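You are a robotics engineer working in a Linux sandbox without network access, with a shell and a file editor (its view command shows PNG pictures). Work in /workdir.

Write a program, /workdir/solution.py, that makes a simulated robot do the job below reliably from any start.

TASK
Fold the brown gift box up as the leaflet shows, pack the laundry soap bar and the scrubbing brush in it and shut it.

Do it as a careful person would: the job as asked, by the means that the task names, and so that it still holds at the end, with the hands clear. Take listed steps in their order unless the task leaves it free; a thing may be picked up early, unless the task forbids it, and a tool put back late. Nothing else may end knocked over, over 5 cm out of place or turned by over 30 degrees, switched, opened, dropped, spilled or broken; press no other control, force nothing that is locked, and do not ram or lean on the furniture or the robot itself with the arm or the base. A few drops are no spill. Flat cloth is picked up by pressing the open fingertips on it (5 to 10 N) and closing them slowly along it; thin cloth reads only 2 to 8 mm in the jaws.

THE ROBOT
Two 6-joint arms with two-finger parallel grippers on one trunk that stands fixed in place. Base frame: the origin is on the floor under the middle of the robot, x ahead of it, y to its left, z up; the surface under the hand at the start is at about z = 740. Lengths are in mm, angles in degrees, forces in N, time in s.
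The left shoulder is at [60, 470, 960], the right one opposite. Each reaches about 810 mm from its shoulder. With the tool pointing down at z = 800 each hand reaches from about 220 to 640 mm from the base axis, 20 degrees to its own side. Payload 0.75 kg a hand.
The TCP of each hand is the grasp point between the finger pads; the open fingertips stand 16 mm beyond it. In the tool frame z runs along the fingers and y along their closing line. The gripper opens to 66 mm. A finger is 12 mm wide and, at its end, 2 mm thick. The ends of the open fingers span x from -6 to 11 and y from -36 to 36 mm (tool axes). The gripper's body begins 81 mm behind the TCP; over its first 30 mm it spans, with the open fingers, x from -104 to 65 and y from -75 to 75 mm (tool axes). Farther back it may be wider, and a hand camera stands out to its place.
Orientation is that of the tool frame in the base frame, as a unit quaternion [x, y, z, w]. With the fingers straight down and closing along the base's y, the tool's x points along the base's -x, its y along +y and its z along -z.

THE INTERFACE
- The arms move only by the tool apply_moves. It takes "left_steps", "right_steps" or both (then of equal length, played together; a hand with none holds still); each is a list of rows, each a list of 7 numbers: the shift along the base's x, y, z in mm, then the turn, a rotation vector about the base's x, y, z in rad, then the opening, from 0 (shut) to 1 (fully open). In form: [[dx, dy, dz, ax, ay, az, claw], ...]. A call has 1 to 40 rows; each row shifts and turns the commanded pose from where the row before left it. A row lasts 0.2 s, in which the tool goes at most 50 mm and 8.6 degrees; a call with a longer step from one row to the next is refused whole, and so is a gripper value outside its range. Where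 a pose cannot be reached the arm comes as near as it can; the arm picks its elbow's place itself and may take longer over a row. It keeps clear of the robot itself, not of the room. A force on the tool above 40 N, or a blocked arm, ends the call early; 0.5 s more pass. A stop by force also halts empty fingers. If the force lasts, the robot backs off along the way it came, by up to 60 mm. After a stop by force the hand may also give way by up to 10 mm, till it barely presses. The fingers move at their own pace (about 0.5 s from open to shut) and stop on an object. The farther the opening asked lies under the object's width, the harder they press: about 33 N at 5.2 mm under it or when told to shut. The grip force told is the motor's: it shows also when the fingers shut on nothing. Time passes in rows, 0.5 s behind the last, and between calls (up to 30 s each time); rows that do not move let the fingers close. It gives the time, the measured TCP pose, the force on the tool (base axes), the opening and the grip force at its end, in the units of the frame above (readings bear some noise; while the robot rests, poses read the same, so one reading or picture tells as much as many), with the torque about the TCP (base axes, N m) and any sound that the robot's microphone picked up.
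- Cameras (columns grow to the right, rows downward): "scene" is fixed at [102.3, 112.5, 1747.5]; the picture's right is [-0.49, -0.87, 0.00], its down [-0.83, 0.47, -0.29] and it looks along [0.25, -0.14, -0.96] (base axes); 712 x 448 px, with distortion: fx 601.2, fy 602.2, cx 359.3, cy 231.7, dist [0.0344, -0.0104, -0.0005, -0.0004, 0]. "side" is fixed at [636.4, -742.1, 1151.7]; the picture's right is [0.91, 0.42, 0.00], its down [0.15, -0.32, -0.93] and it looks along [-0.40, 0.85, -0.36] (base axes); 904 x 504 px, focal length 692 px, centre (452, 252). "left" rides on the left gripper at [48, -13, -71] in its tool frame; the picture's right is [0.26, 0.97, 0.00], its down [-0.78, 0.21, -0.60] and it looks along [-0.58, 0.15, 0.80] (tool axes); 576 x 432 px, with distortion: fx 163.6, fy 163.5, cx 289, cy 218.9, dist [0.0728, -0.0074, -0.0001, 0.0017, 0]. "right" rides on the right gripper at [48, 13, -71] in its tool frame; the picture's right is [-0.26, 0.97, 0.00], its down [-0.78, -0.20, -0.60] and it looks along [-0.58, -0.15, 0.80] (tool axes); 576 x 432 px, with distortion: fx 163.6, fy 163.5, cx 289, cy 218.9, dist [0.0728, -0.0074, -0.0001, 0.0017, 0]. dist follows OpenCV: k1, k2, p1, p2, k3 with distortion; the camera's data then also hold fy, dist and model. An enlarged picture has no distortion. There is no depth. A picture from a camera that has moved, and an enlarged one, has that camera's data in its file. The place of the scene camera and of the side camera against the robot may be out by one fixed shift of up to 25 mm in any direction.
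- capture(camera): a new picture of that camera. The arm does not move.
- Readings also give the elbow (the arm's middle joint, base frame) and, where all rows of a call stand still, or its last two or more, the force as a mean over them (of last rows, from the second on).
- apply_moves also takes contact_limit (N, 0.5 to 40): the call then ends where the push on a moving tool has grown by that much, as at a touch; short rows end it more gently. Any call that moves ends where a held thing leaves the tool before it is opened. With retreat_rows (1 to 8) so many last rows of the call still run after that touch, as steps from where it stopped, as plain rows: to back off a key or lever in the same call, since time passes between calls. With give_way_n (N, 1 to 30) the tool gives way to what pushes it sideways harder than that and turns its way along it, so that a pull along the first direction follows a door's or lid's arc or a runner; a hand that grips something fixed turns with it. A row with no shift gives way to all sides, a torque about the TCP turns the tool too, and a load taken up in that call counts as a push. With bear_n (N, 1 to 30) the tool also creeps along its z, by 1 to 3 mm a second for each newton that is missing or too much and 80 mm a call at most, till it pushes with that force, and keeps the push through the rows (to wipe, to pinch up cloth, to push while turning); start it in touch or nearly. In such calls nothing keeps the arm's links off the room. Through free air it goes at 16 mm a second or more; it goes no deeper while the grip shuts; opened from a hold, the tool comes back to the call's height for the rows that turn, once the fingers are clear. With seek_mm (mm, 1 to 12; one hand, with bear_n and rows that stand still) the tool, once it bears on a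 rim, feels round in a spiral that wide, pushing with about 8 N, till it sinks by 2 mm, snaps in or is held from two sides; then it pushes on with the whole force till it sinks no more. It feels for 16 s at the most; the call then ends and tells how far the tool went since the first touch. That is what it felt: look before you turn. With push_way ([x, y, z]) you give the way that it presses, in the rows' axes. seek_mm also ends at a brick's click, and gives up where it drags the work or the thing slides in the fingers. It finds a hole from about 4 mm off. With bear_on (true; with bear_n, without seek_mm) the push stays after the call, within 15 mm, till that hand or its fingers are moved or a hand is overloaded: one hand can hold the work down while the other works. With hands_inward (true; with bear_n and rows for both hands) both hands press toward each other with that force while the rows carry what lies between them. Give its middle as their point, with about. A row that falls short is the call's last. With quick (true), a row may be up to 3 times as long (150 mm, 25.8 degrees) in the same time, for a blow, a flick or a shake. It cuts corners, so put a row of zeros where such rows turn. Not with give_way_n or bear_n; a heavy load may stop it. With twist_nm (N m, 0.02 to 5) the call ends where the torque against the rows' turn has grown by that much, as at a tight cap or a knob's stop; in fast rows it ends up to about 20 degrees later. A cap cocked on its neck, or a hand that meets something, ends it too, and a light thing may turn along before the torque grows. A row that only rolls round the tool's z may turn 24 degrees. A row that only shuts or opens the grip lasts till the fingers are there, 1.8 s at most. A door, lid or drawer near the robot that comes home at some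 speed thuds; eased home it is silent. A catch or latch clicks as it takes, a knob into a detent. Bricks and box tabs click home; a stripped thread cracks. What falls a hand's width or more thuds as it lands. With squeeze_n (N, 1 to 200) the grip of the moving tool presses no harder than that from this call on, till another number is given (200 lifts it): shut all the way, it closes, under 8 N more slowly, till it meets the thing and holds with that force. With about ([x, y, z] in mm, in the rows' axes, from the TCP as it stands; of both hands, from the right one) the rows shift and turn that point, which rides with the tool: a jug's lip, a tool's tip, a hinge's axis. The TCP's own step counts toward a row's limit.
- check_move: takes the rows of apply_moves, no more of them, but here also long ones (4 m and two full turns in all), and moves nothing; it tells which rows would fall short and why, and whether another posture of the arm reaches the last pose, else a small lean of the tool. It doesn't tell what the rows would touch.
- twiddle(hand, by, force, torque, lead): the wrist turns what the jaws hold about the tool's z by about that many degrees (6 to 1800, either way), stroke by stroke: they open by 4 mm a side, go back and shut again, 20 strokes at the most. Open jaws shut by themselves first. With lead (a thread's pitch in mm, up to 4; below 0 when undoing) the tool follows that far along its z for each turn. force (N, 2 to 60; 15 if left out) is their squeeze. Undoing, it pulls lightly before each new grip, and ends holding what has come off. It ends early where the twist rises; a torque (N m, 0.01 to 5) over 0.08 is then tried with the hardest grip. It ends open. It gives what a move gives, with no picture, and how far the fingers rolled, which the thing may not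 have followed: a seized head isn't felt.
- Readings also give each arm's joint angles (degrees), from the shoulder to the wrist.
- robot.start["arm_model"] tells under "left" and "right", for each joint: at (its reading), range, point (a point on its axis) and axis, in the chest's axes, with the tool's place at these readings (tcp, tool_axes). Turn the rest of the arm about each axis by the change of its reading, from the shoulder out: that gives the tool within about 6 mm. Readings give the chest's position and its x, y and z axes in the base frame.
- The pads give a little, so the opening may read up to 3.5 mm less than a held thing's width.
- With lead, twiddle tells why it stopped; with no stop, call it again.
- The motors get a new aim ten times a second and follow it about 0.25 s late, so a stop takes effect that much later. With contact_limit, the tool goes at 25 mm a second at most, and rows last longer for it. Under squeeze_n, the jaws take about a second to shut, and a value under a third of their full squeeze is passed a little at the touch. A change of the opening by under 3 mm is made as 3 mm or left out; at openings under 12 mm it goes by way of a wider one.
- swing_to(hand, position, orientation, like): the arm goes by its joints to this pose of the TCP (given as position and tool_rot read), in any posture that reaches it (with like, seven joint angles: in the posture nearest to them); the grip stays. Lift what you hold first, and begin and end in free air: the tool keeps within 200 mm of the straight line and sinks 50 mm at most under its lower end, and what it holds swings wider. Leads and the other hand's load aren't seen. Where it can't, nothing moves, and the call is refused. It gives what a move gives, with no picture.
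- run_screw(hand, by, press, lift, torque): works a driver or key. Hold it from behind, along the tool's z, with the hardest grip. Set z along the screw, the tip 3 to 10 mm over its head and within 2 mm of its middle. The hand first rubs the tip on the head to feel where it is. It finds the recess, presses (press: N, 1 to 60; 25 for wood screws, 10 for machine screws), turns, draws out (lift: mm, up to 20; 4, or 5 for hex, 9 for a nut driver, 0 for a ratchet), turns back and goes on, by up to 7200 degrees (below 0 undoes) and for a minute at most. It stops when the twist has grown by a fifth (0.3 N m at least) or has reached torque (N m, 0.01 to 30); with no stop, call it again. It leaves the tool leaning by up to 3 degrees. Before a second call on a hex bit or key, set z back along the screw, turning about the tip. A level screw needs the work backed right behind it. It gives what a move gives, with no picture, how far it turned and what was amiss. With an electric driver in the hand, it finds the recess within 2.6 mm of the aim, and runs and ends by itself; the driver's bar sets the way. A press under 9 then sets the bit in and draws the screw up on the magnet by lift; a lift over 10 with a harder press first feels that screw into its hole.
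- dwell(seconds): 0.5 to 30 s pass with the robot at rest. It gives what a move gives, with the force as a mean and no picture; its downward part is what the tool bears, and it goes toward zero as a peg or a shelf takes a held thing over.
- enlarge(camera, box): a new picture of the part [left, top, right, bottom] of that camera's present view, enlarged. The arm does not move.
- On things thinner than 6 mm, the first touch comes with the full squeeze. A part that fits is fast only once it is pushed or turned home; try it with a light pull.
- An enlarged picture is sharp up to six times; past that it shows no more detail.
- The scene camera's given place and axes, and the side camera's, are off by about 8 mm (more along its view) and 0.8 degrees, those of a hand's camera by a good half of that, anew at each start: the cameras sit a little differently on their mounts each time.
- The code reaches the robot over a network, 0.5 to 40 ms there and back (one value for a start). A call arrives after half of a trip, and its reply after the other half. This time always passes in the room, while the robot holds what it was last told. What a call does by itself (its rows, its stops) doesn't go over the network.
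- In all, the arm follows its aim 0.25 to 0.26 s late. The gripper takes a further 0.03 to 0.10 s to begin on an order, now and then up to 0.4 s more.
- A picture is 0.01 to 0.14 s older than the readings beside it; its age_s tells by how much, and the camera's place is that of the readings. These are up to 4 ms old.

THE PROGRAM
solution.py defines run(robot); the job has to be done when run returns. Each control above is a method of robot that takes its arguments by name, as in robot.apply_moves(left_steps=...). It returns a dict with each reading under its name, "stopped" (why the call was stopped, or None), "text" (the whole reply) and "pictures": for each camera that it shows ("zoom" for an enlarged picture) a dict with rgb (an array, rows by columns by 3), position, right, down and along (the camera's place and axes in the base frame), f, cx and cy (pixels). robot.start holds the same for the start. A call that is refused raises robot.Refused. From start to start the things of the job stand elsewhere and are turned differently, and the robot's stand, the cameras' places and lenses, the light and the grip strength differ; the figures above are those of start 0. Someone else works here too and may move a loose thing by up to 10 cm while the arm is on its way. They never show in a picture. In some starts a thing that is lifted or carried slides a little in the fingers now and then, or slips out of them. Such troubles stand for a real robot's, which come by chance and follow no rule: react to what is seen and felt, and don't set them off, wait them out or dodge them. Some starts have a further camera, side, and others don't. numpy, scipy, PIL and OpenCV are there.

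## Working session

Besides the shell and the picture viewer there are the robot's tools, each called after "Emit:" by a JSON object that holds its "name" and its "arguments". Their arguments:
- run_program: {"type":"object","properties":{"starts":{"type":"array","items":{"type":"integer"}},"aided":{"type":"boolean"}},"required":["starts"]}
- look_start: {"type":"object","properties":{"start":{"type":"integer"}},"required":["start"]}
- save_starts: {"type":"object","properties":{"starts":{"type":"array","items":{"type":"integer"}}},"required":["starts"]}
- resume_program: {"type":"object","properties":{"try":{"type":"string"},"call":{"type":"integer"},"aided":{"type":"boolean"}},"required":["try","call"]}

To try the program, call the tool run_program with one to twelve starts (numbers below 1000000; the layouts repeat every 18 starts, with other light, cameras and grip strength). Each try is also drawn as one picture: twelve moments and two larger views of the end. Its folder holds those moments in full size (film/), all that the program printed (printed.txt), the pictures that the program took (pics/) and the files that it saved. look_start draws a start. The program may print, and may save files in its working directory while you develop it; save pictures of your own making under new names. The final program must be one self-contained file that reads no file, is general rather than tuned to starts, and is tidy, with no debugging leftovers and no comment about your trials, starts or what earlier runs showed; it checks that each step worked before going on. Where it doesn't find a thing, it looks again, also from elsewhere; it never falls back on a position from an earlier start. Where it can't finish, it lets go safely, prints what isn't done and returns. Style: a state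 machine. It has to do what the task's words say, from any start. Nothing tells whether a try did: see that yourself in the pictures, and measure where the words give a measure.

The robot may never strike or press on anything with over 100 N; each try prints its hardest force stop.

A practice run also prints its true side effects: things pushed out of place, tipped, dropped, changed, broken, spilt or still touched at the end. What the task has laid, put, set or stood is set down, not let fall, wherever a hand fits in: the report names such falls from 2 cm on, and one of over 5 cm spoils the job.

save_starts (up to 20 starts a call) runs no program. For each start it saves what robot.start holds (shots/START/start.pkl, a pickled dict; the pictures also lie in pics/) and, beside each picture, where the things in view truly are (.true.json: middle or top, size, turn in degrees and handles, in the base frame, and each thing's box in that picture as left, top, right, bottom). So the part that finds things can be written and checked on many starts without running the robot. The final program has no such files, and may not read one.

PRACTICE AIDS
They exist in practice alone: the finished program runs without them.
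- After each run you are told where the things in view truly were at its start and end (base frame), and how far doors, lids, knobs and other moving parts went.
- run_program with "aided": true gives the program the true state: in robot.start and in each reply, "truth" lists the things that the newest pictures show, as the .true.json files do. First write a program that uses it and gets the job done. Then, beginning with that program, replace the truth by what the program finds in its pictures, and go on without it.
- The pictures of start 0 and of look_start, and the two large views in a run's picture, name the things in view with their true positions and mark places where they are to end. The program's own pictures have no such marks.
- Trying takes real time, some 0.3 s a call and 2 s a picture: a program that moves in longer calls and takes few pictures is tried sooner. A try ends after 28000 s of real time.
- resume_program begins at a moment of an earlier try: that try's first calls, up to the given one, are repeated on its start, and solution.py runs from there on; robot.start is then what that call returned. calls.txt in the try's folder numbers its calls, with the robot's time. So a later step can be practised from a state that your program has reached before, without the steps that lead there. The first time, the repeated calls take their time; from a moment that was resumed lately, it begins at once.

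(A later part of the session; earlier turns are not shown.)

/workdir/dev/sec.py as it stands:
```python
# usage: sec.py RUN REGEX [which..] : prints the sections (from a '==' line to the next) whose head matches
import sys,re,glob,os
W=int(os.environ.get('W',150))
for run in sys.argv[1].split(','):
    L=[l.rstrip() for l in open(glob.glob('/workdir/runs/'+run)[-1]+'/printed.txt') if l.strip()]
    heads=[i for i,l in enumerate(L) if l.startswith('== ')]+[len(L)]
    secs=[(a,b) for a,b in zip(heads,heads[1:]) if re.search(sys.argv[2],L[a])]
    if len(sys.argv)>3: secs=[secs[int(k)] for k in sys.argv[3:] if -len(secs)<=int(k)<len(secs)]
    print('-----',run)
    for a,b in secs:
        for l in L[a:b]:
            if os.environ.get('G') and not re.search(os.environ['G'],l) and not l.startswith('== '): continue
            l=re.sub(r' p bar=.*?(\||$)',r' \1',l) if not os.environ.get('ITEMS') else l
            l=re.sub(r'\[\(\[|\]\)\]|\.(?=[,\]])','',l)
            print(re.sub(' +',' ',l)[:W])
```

```bash
cd /workdir; W=175 python3 dev/sec.py 068_start0,068_start3 'ShutLid' 0; W=175 python3 dev/sec.py 068_start8,068_start11,068_start14 'ShutLid' -1
```

```text
----- 068_start0
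== ShutLid lid left cost 1.2 z -0,-7,-7 tip -0,281,49 anchor 0,-71,61 -3,6,-7
 glance err 2,-4,-0 wt-5 iw+6 lfe+6 rfe+5
 glance err 1,-3,-0 wt-5 iw+6 lfe+6 rfe+4
 over tip 3,-0,139 F 6,-3,-2 A 2,-62,60 F 0,1,-16 t=925 #674 (343,-26,-27) bw=91 l=43 llw=90
 down tip 0,-12,108 F -2,-1,-3 A -0,-122,110 F -1,-4,4 t=929 #676 (343,-26,-27) l=61
 glance err 2,-4,1 wt-5 iw+6 l+9 lfe+6 rfe+5
 poised 162 tip -1,-11,108 F -1,-0,-4 A 0,-110,89 F 1,4,-2 t=931 #679 (343,-26,-27)
 lag 2, 0, 5]), ([ 0, 0, -1 tip -4,-4,116 F -9,2,3 A -1,-95,79 F 1,4,-2 t=932 #680 (343,-26,-27) l=54
 lag 2, -0, 3]), ([-1, -1, -1 tip -3,-3,118 F -7,3,2 A 0,-84,72 F 1,4,-2 t=933 #681 (343,-26,-27) l=54
 lag 0, -3, 4]), ([-2, 1, 2 tip -3,0,118 F 2,-4,-2 A 2,-75,67 F 2,8,-1 t=934 #682 (343,-26,-27) bw=88 l=56 lf=57
 lag -6, -5, 2]), ([-5, 5, 1 tip 2,4,119 F 7,-8,-7 A 7,-68,68 F -1,13,-3 t=935 #683 (348,-27,-26) bw=86 l=57 lf=60
 lag -9, -6, -3]), ([-8, 5, -0 tip 4,4,120 F 12,-13,-10 A 9,-67,69 F -5,12,5 t=936 #684 (350,-29,-25) l=57 lf=61
 lag -14, -8, -6]), ([-12, 8, 0 tip 8,4,117 F 15,-16,-16 A 14,-68,69 F -6,16,5 t=936 #685 (353,-30,-24) bw=84 l=61 lf=55 lbe=97
 lag -15, -9, -9]), ([-11, 10, 1 tip 9,3,115 F 18,-17,-21 A 14,-71,69 F -8,11,4 t=938 #686 (353,-30,-24) l=62 lf=50 lbe=93 llw=90
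 lag -15, -8, -0]), ([-12, 14, 4 tip 9,0,102 F 7,-11,-10 A 16,-78,65 F -9,8,5 t=938 #687 (357,-24,-23) bw=85 l=70 lf=21 rlw=92
 let go tip -0,-13,94 F -1,-1,-3 A -2,-126,112 F -1,-5,3 t=940 #688 (351,-20,-23) bw=90 l=72 lf=-0.9
 lag -1, -2, 5 tip -2,-14,85 F -1,1,-3 A -2,-126,112 F -2,-5,2 t=942 #689 (351,-20,-23) l=77
 lag -1, -2, 4 tip -1,-14,75 F 2,-2,-3 A -2,-126,112 F -3,-5,3 t=942 #690 (351,-20,-23) l=83
 down tip -3,-12,66 F 3,-1,-3 A -2,-126,112 F -2,-4,2 t=943 #691 (351,-20,-23) l=88
 down tip -4,-12,64 F -2,-0,-11 A -2,-126,112 F -1,-4,2 t=944 #692 (351,-20,-23) l=89 lf=-4.0
 down tip -4,-12,64 F -2,1,-12 A -2,-126,112 F -1,-5,1 t=945 #693 (351,-20,-23)
 down tip -4,-12,64 F 1,0,-17 A -2,-126,112 F -2,-5,3 t=946 #694 (351,-20,-23) l=89 lf=-16
 done t=952 #699 (351,-20,-23) fw=90 wt=94 iw=85 bw=51 l=51 ls=91 lfe=90 lbe=90 llw=90 rs=90? rfe=90 rbe=96? rlw=92 | err 3,-4,-1 wt-4 iw+5 lf+93 lfe+7 lbe+8 rfe+5
----- 068_start3
== ShutLid lid left cost 3.6 z -0,-7,-7 tip -36,278,57 anchor -18,-71,61 -3,5,-8
 glance err -6,2,0 wt+10 iw-10 lfe-4 rfe+7
 glance err -6,3,0 wt+10 iw-10 lfe-5 rfe+7
 over tip -33,1,140 F -2,-1,-3 A -18,-68,63 F -0,3,-19 t=1038 #712 (398,1,-37) fw=90 l=43
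 down tip -34,-11,110 F -1,0,-3 A -20,-125,111 F -1,-5,3 t=1042 #714 (398,1,-37) fw=90 bw=90 l=61
 glance err -6,2,-0 wt+10 iw-10 lfe-4 rfe+7
 poised 155 tip -34,-11,109 F -2,0,-3 A -20,-111,92 F 0,4,-1 t=1044 #717 (398,1,-37)
 lag 1, 1, 2]), ([-1, -0, -0 tip -35,-10,111 F -0,-0,2 A -19,-94,79 F 0,5,-2 t=1045 #718 (398,1,-37) l=61
 lag -2, -2, 2]), ([-0, 1, 1 tip -34,-7,110 F -2,-3,-2 A -18,-86,71 F -0,9,-2 t=1046 #719 (398,1,-37) bw=86 l=65 lf=61
 lag -4, -3, 1]), ([0, 4, 4 tip -33,-4,111 F -2,-5,-8 A -17,-78,65 F -1,10,1 t=1047 #720 (399,1,-37) bw=85 l=66 lf=72
 lag -6, -4, -0]), ([-0, 3, 4 tip -32,-3,113 F 4,-6,-10 A -17,-68,65 F -1,12,3 t=1048 #721 (400,0,-37) l=65 lf=88 lbe=92
 lag -8, -4, -6]), ([-2, 3, 3 tip -30,-4,114 F 5,-9,-16 A -16,-67,66 F -4,6,10 t=1048 #722 (401,-1,-36) l=64 lf=91
 lag -10, -3, -11]), ([-2, 6, 5 tip -28,-6,112 F 11,-10,-21 A -14,-70,63 F -3,3,10 t=1050 #723 (402,-3,-36) bw=86 lf=90
 lag -11, -5, -15]), ([-3, 5, 6 tip -28,-5,111 F 15,-10,-27 A -14,-70,63 F -3,6,9 t=1050 #724 (402,-3,-36) bw=84 l=66 lf=88
 lag -11, -4, -17]), ([-2, 6, 7 tip -28,-7,108 F 13,-8,-27 A -13,-75,61 F -4,3,12 t=1052 #725 (402,-3,-36) l=67 lf=82 lbe=91 brush=388,31,758,-127,0
 let go tip -36,-15,80 F -0,-1,-2 A -21,-124,111 F -0,-6,4 t=1054 #726 (405,8,-37) bw=90 l=80 lf=19 lbe=90 rlw=94
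 lag 1, -3, 7 tip -37,-15,72 F 0,-0,-3 A -21,-125,110 F -1,-6,4 t=1055 #727 (405,8,-37) l=85
 lag -0, -1, -1 tip -35,-16,68 F 3,-1,-7 A -21,-125,110 F 0,-6,3 t=1055 #728 (406,7,-37) l=88 lf=14
 down tip -35,-16,68 F 4,-1,-14 A -21,-125,110 F 0,-6,3 t=1056 #729 (406,7,-37) lf=12 brush=392,40,758,-127,0
 down tip -35,-16,67 F 1,-0,-18 A -21,-125,110 F 0,-5,4 t=1057 #730 (406,7,-37) lf=5.5
 done t=1062 #735 (406,6,-36) fw=90 wt=80 iw=100 bw=48 l=48 lf=19 ls=91 lfe=90 lbe=90 llw=94 rs=89 rfe=90 rbe=95? rlw=94? | err -5,3,-0 wt+10 iw-10 lfe-4 lbe+7 rfe+7
----- 068_start8
== ShutLid lid left cost 1.5 z -0,-7,-7 tip -0,275,62 anchor 0,-71,61 -3,5,-8
 glance err 0,-5,-0 lfe+8 rfe-5
 glance err 0,-5,-0 lfe+7 rfe-6
 over tip 6,0,141 F 8,-5,-2 A -1,-68,63 F 0,1,-18 t=902 #679 (326,-90,-28) fw=90 bw=90 l=44 lfe=91
 down tip 1,-10,110 F -2,1,-4 A -2,-125,111 F -1,-5,3 t=905 #681 (326,-90,-28) fw=90 l=61 lfe=90
 glance err 0,-5,1 lfe+8 rfe-5
 poised 151 tip 1,-10,109 F -1,0,-3 A -1,-113,91 F 0,3,-2 t=907 #684 (326,-90,-28)
 lag 1, -1, 3]), ([-1, 1, 3 tip -1,-11,103 F 4,-4,-6 A -0,-96,75 F 0,7,-0 t=908 #685 (326,-90,-28) l=65 lf=60
 lag -2, -1, 1]), ([-3, 3, 3 tip 2,-10,105 F 1,-4,-8 A 2,-86,69 F 0,9,-0 t=909 #686 (328,-91,-28) lf=75
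 lag -2, -1, 1]), ([-2, 4, 5 tip 2,-10,105 F 1,-4,-12 A 3,-78,63 F -1,11,5 t=910 #687 (328,-91,-28) lf=87
 lag -4, -2, -0]), ([-3, 4, 4 tip 4,-8,106 F 4,-6,-11 A 3,-68,64 F 1,15,-3 t=911 #688 (331,-89,-29) fw=90 bw=90 l=63 lf=98 lfe=90 rfe=90
 lag -8, -2, -6]), ([-5, 2, 2 tip 8,-8,107 F 8,-8,-12 A 5,-66,66 F -2,4,10 t=912 #689 (334,-91,-31) fw=90 l=62 lf=102 lfe=90 rfe=90
 lag -0, 3, 3]), ([ 2, -3, 2 tip 3,-17,90 F -1,-2,-3 A -4,-64,66 F -0,1,3 t=913 #690 (332,-93,-33) bw=88 l=76 lf=108
 lag 3, -2, 7]), ([-2, -3, -3 tip -2,-16,81 F -3,1,-2 A -1,-63,72 F -1,-3,4 t=913 #691 (335,-87,-33) bw=87 l=83 lf=94
 lag 2, -1, 4]), ([-2, -3, -3 tip -2,-16,79 F 5,-3,-2 A -1,-67,72 F -2,-4,3 t=914 #692 (335,-87,-33) l=84
 let go tip -1,-17,79 F 4,-3,-3 A -2,-123,109 F -1,-5,3 t=916 #693 (335,-87,-33)
 lag 3, 0, 4 tip -1,-18,67 F -2,1,-4 A -2,-123,109 F -2,-4,4 t=917 #694 (335,-87,-33) l=91 lf=89
 lag 3, -0, 1 tip -2,-16,59 F 10,-5,-10 A -2,-123,109 F -2,-3,4 t=918 #695 (335,-86,-33) l=94 lf=85 ls=90
 down tip -2,-17,59 F 2,-1,-15 A -2,-123,109 F -1,-4,3 t=919 #696 (335,-87,-33) lf=86 brush=308,-59,758,-120,0
 done t=925 #701 (335,-87,-33) fw=90 wt=88 iw=92 bw=88 l=95 lf=85 ls=90 lfe=90 lbe=90 llw=90 rs=90? rfe=90 rbe=96? rlw=94 | err 0,-5,-0 l-4 lf-10 lfe+8 rfe-4
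#### CHECK t=925 #701 (335,-87,-33) fw=90 wt=88 iw=92 bw=88 l=95 lf=85 ls=90 lfe=90 lbe=90 llw=90 rs=90? rfe=90 rbe=96? rlw=94 
 done t=933 #706 (335,-87,-33) fw=90 wt=88 iw=92 bw=88 l=95 lf=85 ls=90 lfe=90 lbe=90 llw=90 rs=90? rfe=90 rbe=96? rlw=94 | err 0,-5,-0 l-4 lf-11 lfe+8 rfe-4
The box is folded, packed and shut.
END t=933 #706 (335,-87,-33) fw=90 wt=88 iw=92 bw=88 l=95 lf=85 ls=90 lfe=90 lbe=90 llw=90 rs=90? rfe=90 rbe=96? rlw=94 
----- 068_start11
== ShutLid lid right cost 1.2 z -0,-7,-7 tip -0,273,68 anchor 0,-71,61 3,6,-7
 glance err 6,-4,-0 wt+10 iw-9 l+5 lf-4 lfe+6
 glance err 5,-4,-0 wt+10 iw-9 l+5 lf-4 lfe+6
 over tip -3,1,138 F -7,-4,-2 A 2,-69,62 F -1,2,-18 t=1076 #739 (343,3,-153) bw=90 l=45 brush=378,14,759,-63,0
 down tip -0,-9,107 F 3,0,-3 A 3,-125,111 F 1,-4,4 t=1080 #741 (343,3,-153) l=64 brush=378,14,758,-63,0
 glance err 5,-4,-0 wt+10 iw-9 lf-4 lfe+6
 poised 155 tip -1,-9,107 F 2,0,-2 A 1,-111,90 F -1,3,-2 t=1082 #744 (343,3,-153)
 lag 1, 2, 3]), ([-3, 1, 0 tip 1,-5,107 F 7,1,1 A -2,-93,78 F 0,3,-1 t=1083 #745 (343,3,-153) bw=89 lf=58
 lag -0, 1, 1]), ([-2, -1, 0 tip -0,-6,109 F -5,-4,-3 A -2,-85,71 F -1,6,-0 t=1084 #746 (343,4,-153) l=63 lf=71
 lag -3, 0, 1]), ([-2, -3, 5 tip -3,-6,109 F -8,-6,-7 A -3,-77,64 F -1,10,2 t=1085 #747 (344,4,-153) lf=84 brush=379,15,758,-63,0
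 lag -4, 4, -2]), ([-2, -4, 4 tip -3,-2,112 F 2,-4,-10 A -3,-69,65 F 0,10,3 t=1086 #748 (344,4,-153) bw=86 l=64 lf=92
 lag -4, 1, -3]), ([-2, -0, 2 tip -4,-7,108 F -4,-5,-8 A -2,-65,67 F 0,2,9 t=1087 #749 (344,5,-153) bw=90 l=62 lf=106
 lag 6, -1, 8]), ([-2, 1, -1 tip 5,-15,91 F 2,-0,-3 A -1,-63,70 F 1,-2,3 t=1088 #750 (345,0,-153) bw=87 l=79 lf=94
 lag 6, -0, 3]), ([-3, 3, -4 tip 5,-15,91 F -3,-2,-3 A -1,-63,74 F 2,-3,3 t=1089 #751 (345,0,-153)
 lag 3, -1, 1]), ([-1, 4, -4 tip 1,-16,88 F -3,-1,-3 A 2,-67,73 F 1,-6,4 t=1089 #752 (346,0,-153) l=80 brush=381,12,758,-64,0
 let go tip 1,-16,88 F -4,-1,-2 A 2,-123,112 F 1,-5,2 t=1091 #753 (346,0,-153)
 lag 4, 2, 6 tip 4,-14,71 F -0,0,-3 A 2,-124,112 F 3,-5,4 t=1092 #754 (346,0,-153) bw=88 l=89 lf=90 llw=94
 lag 3, 1, 2 tip 2,-14,65 F -6,-1,-4 A 2,-124,112 F 1,-5,3 t=1093 #755 (346,0,-153) l=93 lf=87
 down tip 1,-13,61 F 1,2,-7 A 2,-124,112 F 2,-5,3 t=1094 #756 (346,0,-153) l=95 lf=85
 down tip 1,-13,61 F -0,1,-13 A 2,-124,112 F 1,-4,3 t=1095 #757 (346,0,-153)
 down tip 1,-13,61 F 1,1,-18 A 2,-124,112 F 2,-5,2 t=1095 #758 (346,0,-153)
 done t=1102 #763 (346,0,-153) fw=90 wt=80 iw=99 bw=88 l=95 lf=85 ls=90? lfe=90 lbe=96? llw=94 rs=90 rfe=90 rbe=90 rlw=91 | err 6,-7,-0 wt+10 iw-9 l-6 lf-9 lfe+6 rfe-6
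#### CHECK t=1102 #763 (346,0,-153) fw=90 wt=80 iw=99 bw=88 l=95 lf=85 ls=90? lfe=90 lbe=96? llw=94 rs=90 rfe=90 rbe=90 rlw=91 
 done t=1109 #768 (346,0,-153) fw=90 wt=80 iw=99 bw=88 l=95 lf=85 ls=90? lfe=90 lbe=90 llw=94? rs=90 rfe=90 rbe=90 rlw=91 | err 6,-8,-0 wt+10 iw-9 l-7 lf-9 lfe+6 lbe+6 rfe-7
The box is folded, packed and shut.
END t=1109 #768 (346,0,-153) fw=90 wt=80 iw=99 bw=88 l=95 lf=85 ls=90? lfe=90 lbe=90 llw=94? rs=90 rfe=90 rbe=90 rlw=91 
----- 068_start14
== ShutLid lid left cost 1.2 z -0,-7,-7 tip -0,274,66 anchor 0,-71,61 -1,6,-8
 glance err 1,-4,1 lfe+7 llw+12 rfe+7
 glance err 2,-4,1 lfe+6 llw+12 rfe+6
 over tip 5,-0,139 F 5,-5,-2 A 0,-67,64 F -1,1,-16 t=1132 #821 (375,37,-11) fw=90 bw=90 l=46
 down tip 3,-11,108 F -1,1,-3 A -1,-121,110 F -3,-5,3 t=1136 #823 (375,37,-11) fw=90 l=63 llw=88
 glance err 0,-5,1 lfe+7 llw+11 rfe+7
 poised 154 tip 5,-10,108 F -1,-0,-3 A -2,-110,90 F 2,3,-2 t=1138 #827 (375,37,-11)
 lag 0, -0, 3]), ([-0, 1, 2 tip 5,-8,107 F -4,2,1 A -1,-95,77 F 3,6,-2 t=1140 #828 (375,37,-11) lf=54
 lag -1, -2, 0]), ([-1, 1, 1 tip 5,-6,110 F -5,0,0 A -1,-86,70 F 3,8,-2 t=1140 #829 (375,37,-11) l=62 lf=72
 lag -1, -1, 0]), ([-2, 4, 4 tip 6,-7,110 F 1,-5,-8 A 1,-79,65 F 3,10,1 t=1142 #830 (376,36,-11) lf=83 brush=350,38,758,-100,0
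 lag -2, -1, -1]), ([-2, 8, 6 tip 7,-7,111 F 2,-6,-13 A 2,-74,62 F 3,13,5 t=1142 #831 (377,35,-10) lf=91
 lag -5, 0, -3]), ([-2, 0, 2 tip 10,-10,109 F 4,-6,-8 A -0,-66,67 F -1,2,8 t=1143 #832 (379,33,-11) l=62 lf=106
 lag 1, -0, 6]), ([ 1, -4, -4 tip 4,-12,92 F 1,-1,-2 A -4,-62,73 F -3,-3,4 t=1144 #833 (378,40,-12) bw=87 l=78 lf=94
 lag 1, -1, 4]), ([ 3, -5, -3 tip 3,-13,90 F 4,-3,-4 A -5,-63,72 F -3,-4,2 t=1145 #834 (378,40,-12) l=80
 lag 0, 1, 4]), ([ 0, -2, -2 tip 5,-16,85 F 1,-0,-2 A -2,-69,71 F -4,-6,5 t=1146 #835 (378,40,-12) l=82
 let go tip 5,-16,85 F 0,0,-2 A 4,-124,110 F -4,-5,3 t=1148 #836 (378,40,-12)
 lag 0, 1, 5 tip 5,-16,72 F 4,-2,-3 A 4,-125,110 F -4,-6,3 t=1149 #837 (378,40,-12) l=89 lf=90
 lag -0, -1, 3 tip 5,-13,63 F -1,1,-4 A 4,-125,110 F -4,-6,4 t=1150 #838 (378,40,-12) l=94 lf=86
 down tip 5,-13,61 F 3,-1,-12 A 4,-125,110 F -4,-5,4 t=1150 #839 (378,40,-12) l=95 lf=85
 down tip 5,-13,61 F 0,0,-17 A 4,-125,110 F -3,-5,3 t=1151 #840 (378,40,-12)
 done t=1156 #845 (378,40,-12) fw=90 wt=88 iw=91 bw=88 l=95 lf=85 ls=90 lfe=90 lbe=90 llw=88 rs=90? rfe=90 rbe=90 rlw=96? | err 1,-3,0 l-5 lf-14 lfe+7 lbe+6 llw+10 rfe+6
#### CHECK t=1156 #845 (378,40,-12) fw=90 wt=88 iw=91 bw=88 l=95 lf=85 ls=90 lfe=90 lbe=90 llw=88 rs=90? rfe=90 rbe=90 rlw=96? 
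 done t=1163 #850 (378,40,-12) fw=90 wt=88 iw=91 bw=88 l=95 lf=85 ls=90 lfe=90 lbe=90 llw=88 rs=90? rfe=90 rbe=90 rlw=96? | err 1,-3,0 l-5 lf-14 lfe+7 lbe+6 llw+10 rfe+6
The box is folded, packed and shut.
END t=1163 #850 (378,40,-12) fw=90 wt=88 iw=91 bw=88 l=95 lf=85 ls=90 lfe=90 lbe=90 llw=88 rs=90? rfe=90 rbe=90 rlw=96? 
```

```bash
cd /workdir; G='pinch|pressed|eased|rocked|NOTE|TROUBLE|done' W=190 python3 dev/sec.py 068_start0,068_start1,068_start3,068_start8,068_start11,068_start12,068_start14 'RollOver|PressTabs'
```

```text
----- 068_start0
== RollOver inner wall right cost 3.2 z 2,4,-9 tip -51,-193,53 anchor -25,120,3 -3,0,-10
 pinch 8.3 tip -50,-78,21 F -2,-5,4 A -25,118,4 F 0,-2,-20 t=504 #366 (374,26,46^1) wt=74 iw=106 bw=0.7 lfe=90 rfe=90
 pressed tip -50,-89,20 F -4,0,5 A 71,-72,63 F 1,-1,-25 t=515 #377 (384,17,44) wt=76 iw=105 rs=89
 NOTE heard: click, click
 eased tip -50,-91,19 F -6,-0,2 A 71,-72,61 F -0,-0,-23 t=516 #378 (384,17,44) wt=92 iw=87
 rocked tip -52,-98,19 F -7,-1,5 A 71,-70,59 F -2,-0,-26 t=521 #384 (384,17,44) wt=95 iw=84
 done t=530 #390 (385,17,44) fw=90 wt=95 iw=84? ls=90 lfe=90 lbe=98 rs=90 rfe=90? rbe=96 | err 1,-3,0 wt-5
----- 068_start1
== RollOver inner wall right cost 3.1 z 3,4,-8 tip -50,-193,53 anchor -55,100,3 -2,-1,-10
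 pinch 8.3 tip -47,-78,22 F 7,-3,3 A -54,98,4 F 1,-0,-21 t=616 #448 (407,114,27^1) fw=90 wt=57 iw=123 bw=1.0 ls=87 rs=87
 pressed tip -47,-80,19 F 0,-0,-1 A 74,-74,68 F -2,3,-23 t=628 #459 (408,111,27) wt=61 iw=119 bw=-0.2
 eased tip -48,-83,18 F 2,0,-1 A 74,-73,67 F -0,1,-22 t=629 #460 (407,110,27) wt=69 iw=107
 rocked tip -42,-86,24 F 2,1,2 A 74,-74,67 F -3,3,-23 t=634 #466 (407,110,27) wt=70 iw=106
 TROUBLE the tabs did not click t=638 #468 (398,129,26) fw=51 wt=39 iw=70 ls=81 lfe=88 rs=86 rfe=88
 done t=647 #473 (398,129,26) fw=51 wt=39 iw=70 ls=81 lfe=88 lbe=91 rs=86 rfe=88? rbe=97 | err 7,-0,-0 wt-7 iw+7 lfe+5
== RollOver inner wall right cost 3.3 z 3,5,-8 tip -45,-104,56 anchor -55,120,3 -2,-1,-10
 TROUBLE stopped in row 3 (right hand): the held thing left the tool; the commanded pose is now the measured one t=662 #485 (397,129,25) fw=82 wt=30 iw=73 lfe=88
 done t=668 #490 (391,149,25) fw=51 wt=32 iw=70 ls=81 lfe=88 lbe=91 rs=86 rfe=89 rbe=97 | err 8,-1,-0 lfe+4
== RollOver inner wall right cost 3.9 z 3,5,-8 tip -45,-104,56 anchor -55,120,3 -2,-1,-10
 TROUBLE stopped in row 3 (right hand): the held thing left the tool; the commanded pose is now the measured one t=683 #503 (390,148,24) fw=80 wt=27 iw=77 ls=81 lfe=88
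 done t=689 #508 (384,166,23) fw=51 wt=32 iw=70 ls=81 lfe=88 lbe=91 rs=86 rfe=89 rbe=97 | err 8,-0,0 lfe+4
== RollOver inner wall right cost 2.5 z 1,5,-8 tip 55,-104,55 anchor 55,120,3 0,0,-10
 TROUBLE stopped in row 2 (right hand): the held thing left the tool; the commanded pose is now the measured one t=739 #536 (402,-30,9) fw=68 wt=31 iw=71 lfe=87
 done t=746 #541 (403,-21,11) fw=51 wt=32 iw=70 ls=80 lfe=87 lbe=91 rs=85 rfe=90 rbe=97 | err 9,-1,-0 wt-23 iw+22
== RollOver inner wall right cost 2.7 z 1,5,-8 tip 33,-104,55 anchor 25,120,3 0,0,-10
 pinch 46.4 tip 39,-113,19 F 2,-3,0 A 27,118,6 F 0,-4,-19 t=768 #560 (406,-20,12^1) fw=47 wt=35 iw=79 bw=1.0 lfe=90
 pinch 46.4 tip 39,-113,19 F 2,-2,0 A 27,118,6 F 1,-3,-20 t=769 #561 (406,-20,12^1)
 pinch 46.4 tip 40,-114,19 F 5,-4,1 A 27,118,6 F 1,-5,-20 t=770 #562 (406,-20,12^2) fw=45 wt=36
 pinch 46.4 tip 40,-115,18 F -5,-9,0 A 27,118,6 F -0,-3,-20 t=770 #563 (406,-20,12^2)
 pinch 46.1 tip 41,-116,20 F 6,-5,2 A 27,118,6 F 0,-2,-18 t=771 #564 (407,-21,12^2) fw=43 bw=2.2 lfe=88
----- 068_start3
== RollOver inner wall right cost 1.6 z -2,4,-9 tip 51,-193,52 anchor 55,120,3 1,-2,-10
 pinch 8.1 tip 53,-78,13 F 0,-5,-1 A 56,119,3 F 4,-3,-24 t=653 #444 (382,24,-27) fw=90 wt=64 iw=116 lfe=90 rs=88
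 pressed tip 54,-81,13 F 1,4,-5 A -72,-71,62 F 2,-1,-23 t=665 #453 (382,21,-27) wt=65 iw=115
 NOTE heard: click, click
 eased tip 54,-84,12 F 0,-0,-2 A -71,-71,60 F -2,-0,-22 t=667 #454 (382,21,-27) fw=90 wt=81 iw=98 rs=89
 rocked tip 55,-90,11 F 1,7,-2 A -72,-70,59 F 3,-3,-20 t=672 #460 (382,20,-27) fw=90 wt=83 iw=96 lfe=91 rfe=91
 done t=681 #466 (382,20,-27) fw=90 wt=83 iw=96 ls=91 lfe=90 lbe=94 rs=89 rfe=90 rbe=95 rlw=1.0? | err -5,5,-0 wt+7 iw-6 lfe-5
----- 068_start8
== RollOver inner wall right cost 1.8 z -2,4,-9 tip 51,-193,52 anchor 55,120,3 -0,-3,-10
 pinch 8.0 tip 52,-78,14 F 0,-3,-1 A 58,119,5 F 2,-3,-24 t=563 #406 (347,-29,-18) fw=90 iw=110 rs=88
 pressed tip 52,-81,14 F 2,3,-2 A -70,-73,64 F -3,1,-24 t=575 #418 (347,-32,-18) wt=72 iw=108
 NOTE heard: click, click
 eased tip 51,-84,13 F 2,3,-2 A -70,-72,63 F -4,3,-23 t=576 #419 (347,-32,-18) wt=82 iw=98
 rocked tip 48,-86,14 F 3,5,-2 A -71,-72,62 F 3,-4,-22 t=580 #425 (347,-32,-18) wt=88 iw=91
 done t=588 #431 (347,-32,-18) fw=90 wt=88 iw=91 ls=89 lfe=90 lbe=91 rs=89 rfe=90 rbe=96 rlw=1.4? | err 4,-3,-0
----- 068_start11
== RollOver inner wall right cost 2.2 z 0,4,-9 tip 30,-194,50 anchor 25,120,3 3,0,-10
 pinch 21.2 tip 30,-80,17 F -1,-5,-2 A 27,119,4 F -2,-1,-21 t=592 #404 (434,4,-18) fw=89 wt=87 iw=78 ls=89 lfe=90 rs=89 rfe=90
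 pinch 13.8 tip 31,-80,18 F 6,7,-3 A 27,119,4 F -4,-1,-20 t=592 #405 (434,4,-18) fw=90 wt=71 iw=103 ls=88 rs=88 rfe=90
 pinch 8.4 tip 32,-80,18 F -4,-16,-1 A 27,119,4 F -4,1,-18 t=593 #406 (435,4,-17) wt=72 iw=108 rfe=90
 pressed tip 32,-78,18 F 1,1,4 A -69,-73,60 F 1,-2,-25 t=605 #417 (436,3,-18)
 NOTE heard: click, click
 eased tip 36,-81,18 F -1,-2,1 A -69,-72,59 F -1,0,-22 t=606 #418 (436,3,-18) wt=80 iw=99
 rocked tip 33,-84,16 F 5,9,-1 A -69,-72,59 F -0,1,-26 t=610 #424 (436,3,-18)
 done t=618 #430 (436,3,-18) fw=90 wt=80 iw=99 ls=89 lfe=90 lbe=96 llw=0.8 rs=89 rfe=90 rbe=91 rlw=0.8? | err 5,-4,0 wt+10 iw-9
----- 068_start12
== RollOver inner wall right cost 1.6 z -2,4,-9 tip 51,-194,51 anchor 55,100,3 1,-2,-10
 pinch 8.1 tip 53,-78,16 F 1,-2,0 A 56,101,6 F -0,-4,-25 t=602 #405 (369,28,-27) fw=90 wt=59 iw=121 lfe=90 rs=88
 pressed tip 53,-79,16 F -1,-3,-4 A -70,-70,66 F 1,-1,-25 t=610 #412 (369,28,-27) wt=60 iw=120
 eased tip 53,-84,15 F 2,4,-2 A -70,-70,65 F 1,-1,-22 t=611 #413 (369,26,-28) wt=69 iw=108
 rocked tip 53,-86,16 F 2,6,-2 A -70,-70,65 F 4,-2,-25 t=616 #419 (369,26,-28) wt=70 iw=107
 TROUBLE the tabs did not click t=620 #421 (380,47,-26) fw=52 wt=39 iw=71 rs=84 rfe=88
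 done t=628 #426 (380,47,-26) fw=52 wt=39 iw=71 ls=92 lfe=90 lbe=92 rs=84 rfe=88 rbe=96 rlw=1.0? | err 8,-3,-0 wt-6 iw+4 lfe+5
== RollOver inner wall right cost 2.0 z -1,5,-8 tip 49,-104,55 anchor 55,120,3 1,-2,-10
 pinch 8.1 tip 55,-77,14 F -1,-9,0 A 57,121,5 F -2,-3,-26 t=651 #447 (383,45,-26^1) fw=90 wt=62 iw=118 bw=0.9
 pressed tip 57,-80,12 F -1,1,-0 A -71,-72,66 F 0,-1,-24 t=662 #455 (384,43,-26) wt=62 iw=117 bw=0.0
 eased tip 57,-82,12 F 1,2,-1 A -71,-71,66 F 0,0,-21 t=663 #456 (384,42,-26) wt=69 iw=108
 rocked tip 57,-86,13 F 3,7,-2 A -71,-72,66 F -0,-0,-21 t=668 #462 (384,42,-26) fw=89 wt=75 iw=91
 TROUBLE the tabs did not click t=672 #464 (393,62,-25) fw=52 wt=42 iw=71 rs=84 rfe=88
 done t=680 #469 (393,62,-25) fw=52 wt=42 iw=71 ls=91 lfe=90 lbe=92 rs=84 rfe=88 rbe=96 rlw=1.0? | err 8,-3,-1 wt-29 iw+25 lfe+5
== RollOver inner wall right cost 2.8 z 0,5,-8 tip 52,-104,55 anchor 55,100,3 2,-1,-10
 pinch 8.1 tip 56,-78,15 F -0,-7,-0 A 57,100,6 F -2,-1,-21 t=702 #487 (398,59,-25) fw=90 wt=64 iw=115
 pressed tip 55,-80,14 F -0,6,-2 A -70,-72,65 F 2,-3,-23 t=711 #494 (397,58,-25) wt=65 iw=114
 eased tip 55,-83,14 F 1,4,-2 A -70,-72,64 F 0,-1,-20 t=712 #495 (397,58,-25) wt=70 iw=108
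 rocked tip 54,-87,15 F -1,-1,-2 A -70,-72,64 F 1,-2,-22 t=717 #501 (397,57,-25) wt=70 iw=107
 TROUBLE the tabs did not click t=721 #503 (406,77,-24) fw=52 wt=42 iw=71 rs=84 rfe=88
 done t=728 #508 (406,77,-24) fw=52 wt=42 iw=71 ls=92 lfe=90 lbe=92 rs=84 rfe=88 rbe=96 rlw=1.0? | err 7,-3,-0 wt-29 iw+25 lfe+4
== RollOver inner wall right cost 1.8 z -1,5,-8 tip 49,-104,55 anchor 55,100,3 1,-2,-10
 pinch 8.1 tip 55,-77,14 F 0,-6,-0 A 54,99,6 F -1,-1,-21 t=792 #537 (343,-31,-17^1) fw=90 wt=64 iw=115 bw=0.8
 TROUBLE no free way for the arms t=795 #539 (342,-32,-18^1)
 done t=802 #544 (206,-133,-1^58) fw=90 wt=59 iw=120 bw=-45 l=-8.4 ls=92? lfe=90 lbe=92? llw=5.4 rs=88 rfe=90 rbe=95 rlw=1.1 | err 143,99,-17 wt+11 iw-10 bw+47 l+7 llw-5 rs-4
 TROUBLE the box is not to be seen t=802 #544 (206,-133,-1^58)
Not done: roll the front wall over the ears and lock its tabs; fold the lid's wings and flap; raise the back wall; pack the soap bar and the brush; shut the lid; see that the lid stays shut.
----- 068_start14
== RollOver inner wall right cost 3.6 z 2,4,-9 tip 31,-193,52 anchor 25,120,3 2,-1,-10
 pinch 8.2 tip 33,-79,18 F 3,-3,-0 A 28,113,4 F -1,0,-19 t=666 #474 (465,-35,9) fw=90 wt=73 iw=108 ls=88 rs=88
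 TROUBLE no free way for the arms t=669 #476 (465,-35,9) wt=73 iw=107
 done t=676 #481 (466,-38,9) fw=90 wt=74 iw=105 ls=88 lfe=90 lbe=93 llw=1.3 rs=88 rfe=90? rbe=92 | err 1,-2,-0 wt-51 iw+43 lfe+6
== PressTabs tabs right cost 0.0 z 0,0,-10 tip -72,-71,61
 NOTE heard: click, click
 rocked tip -72,-70,60 F 6,3,-24 A -78,467,312 F -2,2,3 t=688 #492 (466,-37,9) fw=90 wt=90 iw=90 ls=89 lfe=90 rs=89 rfe=90
 done t=694 #497 (466,-37,9) fw=90 wt=90 iw=90 ls=89 lfe=90 lbe=93 llw=1.3 rs=89 rfe=90? rbe=92 | err 1,-2,0 lfe+5
```

```bash
cd /workdir; for r in 0 1 3 8 11 12 14 17; do G='press tip|done' W=150 python3 dev/sec.py 068_start$r 'Fold (left|right) side|StandSide' | awk '/^==/{h=$2" "$3; next} /press tip/{p=$0; next} /done/{match($0,/ls=[0-9]+/); a=substr($0,RSTART,RLENGTH); match($0,/rs=[0-9]+/); b=substr($0,RSTART,RLENGTH); e=$0; sub(/.*\|/,"",e); match(p,/F [-0-9,]+/); f=substr(p,RSTART,RLENGTH); q=p; sub(/.*\) /,"",q); print "  "h": "a, b, "|", f, q, "|", e; p=""} /^-----/{print}'; done 2>&1 | cut -c1-150; grep -n "Panel(" src/m1_model.py | head -20
```

```text
----- 068_start0
  Fold right:  rs=86 | F -10,-5,-21 rs=159 rfe=-65 rbe=-70 |  err -1,-4,-1
  Fold left: ls=88 rs=85 | F 6,-0,-21 ls=160 lfe=-75 lbe=-75 |  err -0,-4,-0
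  StandSide right: ls=81 rs=86 |   |  err 1,-5,-1
  StandSide left: ls=89 rs=86 |   |  err 2,-4,-1
----- 068_start1
  Fold right:  rs=85 | F -10,5,-17 rs=160 rfe=-74 rbe=-74 |  err 4,-1,0
  Fold left: ls=86 rs=84 | F 9,-2,-25 lbe=-58 |  err 6,-1,-0
  StandSide right: ls=73 rs=86 |   |  err 7,-1,0
  StandSide left: ls=81 rs=86 |   |  err 7,-1,0
  StandSide left: ls=81 rs=86 |   |  err 7,-1,-0
  StandSide left: ls=81 rs=86 |   |  err 8,-1,-0
----- 068_start3
  Fold right: ls=10 rs=83 | F -9,3,-20 rs=158 rfe=-69 rbe=-64 |  err -7,3,-0
  Fold left: ls=84 rs=83 | F -0,2,-20 ls=154 lfe=-52 lbe=-52 |  err -7,4,-0
  Fold left: ls=92 rs=83 | F 6,0,-25 lfe=-78 lbe=-78 |  err -7,4,-0
  StandSide left: ls=92 rs=84 |   |  err -5,5,0 lf-5
  StandSide right: ls=92 rs=84 |   |  err -5,4,0 wt-4
----- 068_start8
  Fold right:  rs=84 | F -7,1,-23 rs=157 rfe=-60 rbe=-66 |  err 0,-2,-0
  Fold left: ls=86 rs=84 | F 4,-0,-21 ls=161 lfe=-76 lbe=-76 |  err -0,-2,-0
  StandSide left: ls=88 rs=81 |   |  err 3,-3,-1
  StandSide right: ls=88 rs=85 |   |  err 3,-3,-1
----- 068_start11
  Fold left: ls=86  | F 11,-3,-20 ls=161 lfe=-76 lbe=-76 |  err 5,-1,-0
  Fold right: ls=86 rs=86 | F -5,0,-21 rs=159 rfe=-66 rbe=-70 |  err 3,-3,-0
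  StandSide left: ls=87 rs=86 |   |  err 4,-3,-1
----- 068_start12
  Fold right: ls=8 rs=83 | F -12,2,-20 rs=159 rfe=-67 rbe=-65 |  err 8,-2,-1
  Fold left: ls=83 rs=83 | F 0,2,-20 ls=153 lfe=-49 lbe=-49 |  err 7,-3,-0
  Fold left: ls=92 rs=83 | F 11,-2,-26 lfe=-78 lbe=-78 |  err 7,-3,-1
  StandSide left: ls=92 rs=84 |   |  err 8,-3,-1 lf-7
  StandSide right: ls=92 rs=84 |   |  err 7,-3,-0 wt-4
----- 068_start14
  Fold right:  rs=80 | F -8,-1,-23 rs=147 rfe=-21 rbe=-21 |  err -1,-0,1
  Fold right:  rs=85 | F -8,-0,-24 rs=148 rfe=-26 rbe=-26 |  err -1,-0,1
  Fold left: ls=86 rs=84 | F 3,-1,-19 ls=159 lfe=-71 lbe=-71 |  err 1,0,0
  StandSide left: ls=88 rs=68 |   |  err 2,-0,0
  StandSide right: ls=87 rs=85 |   |  err 0,-2,0
----- 068_start17
  Fold right: ls=9 rs=84 | F -4,7,-13 rs=159 rfe=-71 rbe=-71 |  err -6,5,1
  Fold left: ls=87 rs=84 | F 3,1,-22 ls=160 lfe=-75 lbe=-75 |  err -6,5,0
122:        "base": Panel("", Y, 0.0, both_halves([(91.5, -76.5), (91.5, 76.5)])),
123:        "front wall": Panel("base", -Y, 76.5, both_halves([(93, -133.3), (93, -76.5)])),
124:        "wall top": Panel("front wall", -Y, 133.3, both_halves([(89.5, -140.2), (89.5, -133.3)])),
125:        "inner wall": Panel("wall top", -Y, 140.2, both_halves([(86, -195.8), (89, -140.2)])),
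126:        "back wall": Panel("base", Y, 76.5, both_halves([(92, 76.5), (92, 133.8)])),
127:        "lid": Panel("back wall", Y, 133.8, both_halves([(88, 133.8), (88, 276.8)])),
128:        "lid flap": Panel("lid", Y, 276.8, both_halves([(83, 276.8), (73, 325.4)])),
134:        panels[f"{name} side"] = Panel("base", s * X, 91.5, side * (s, 1))
135:        panels[f"{name} front ear"] = Panel(f"{name} side", -Y, 73.2, ear * (s, -1))
136:        panels[f"{name} back ear"] = Panel(f"{name} side", Y, 73.2, ear * (s, 1))
137:        panels[f"{name} lid wing"] = Panel("lid", s * X, 87.0, wing * (s, 1))
```

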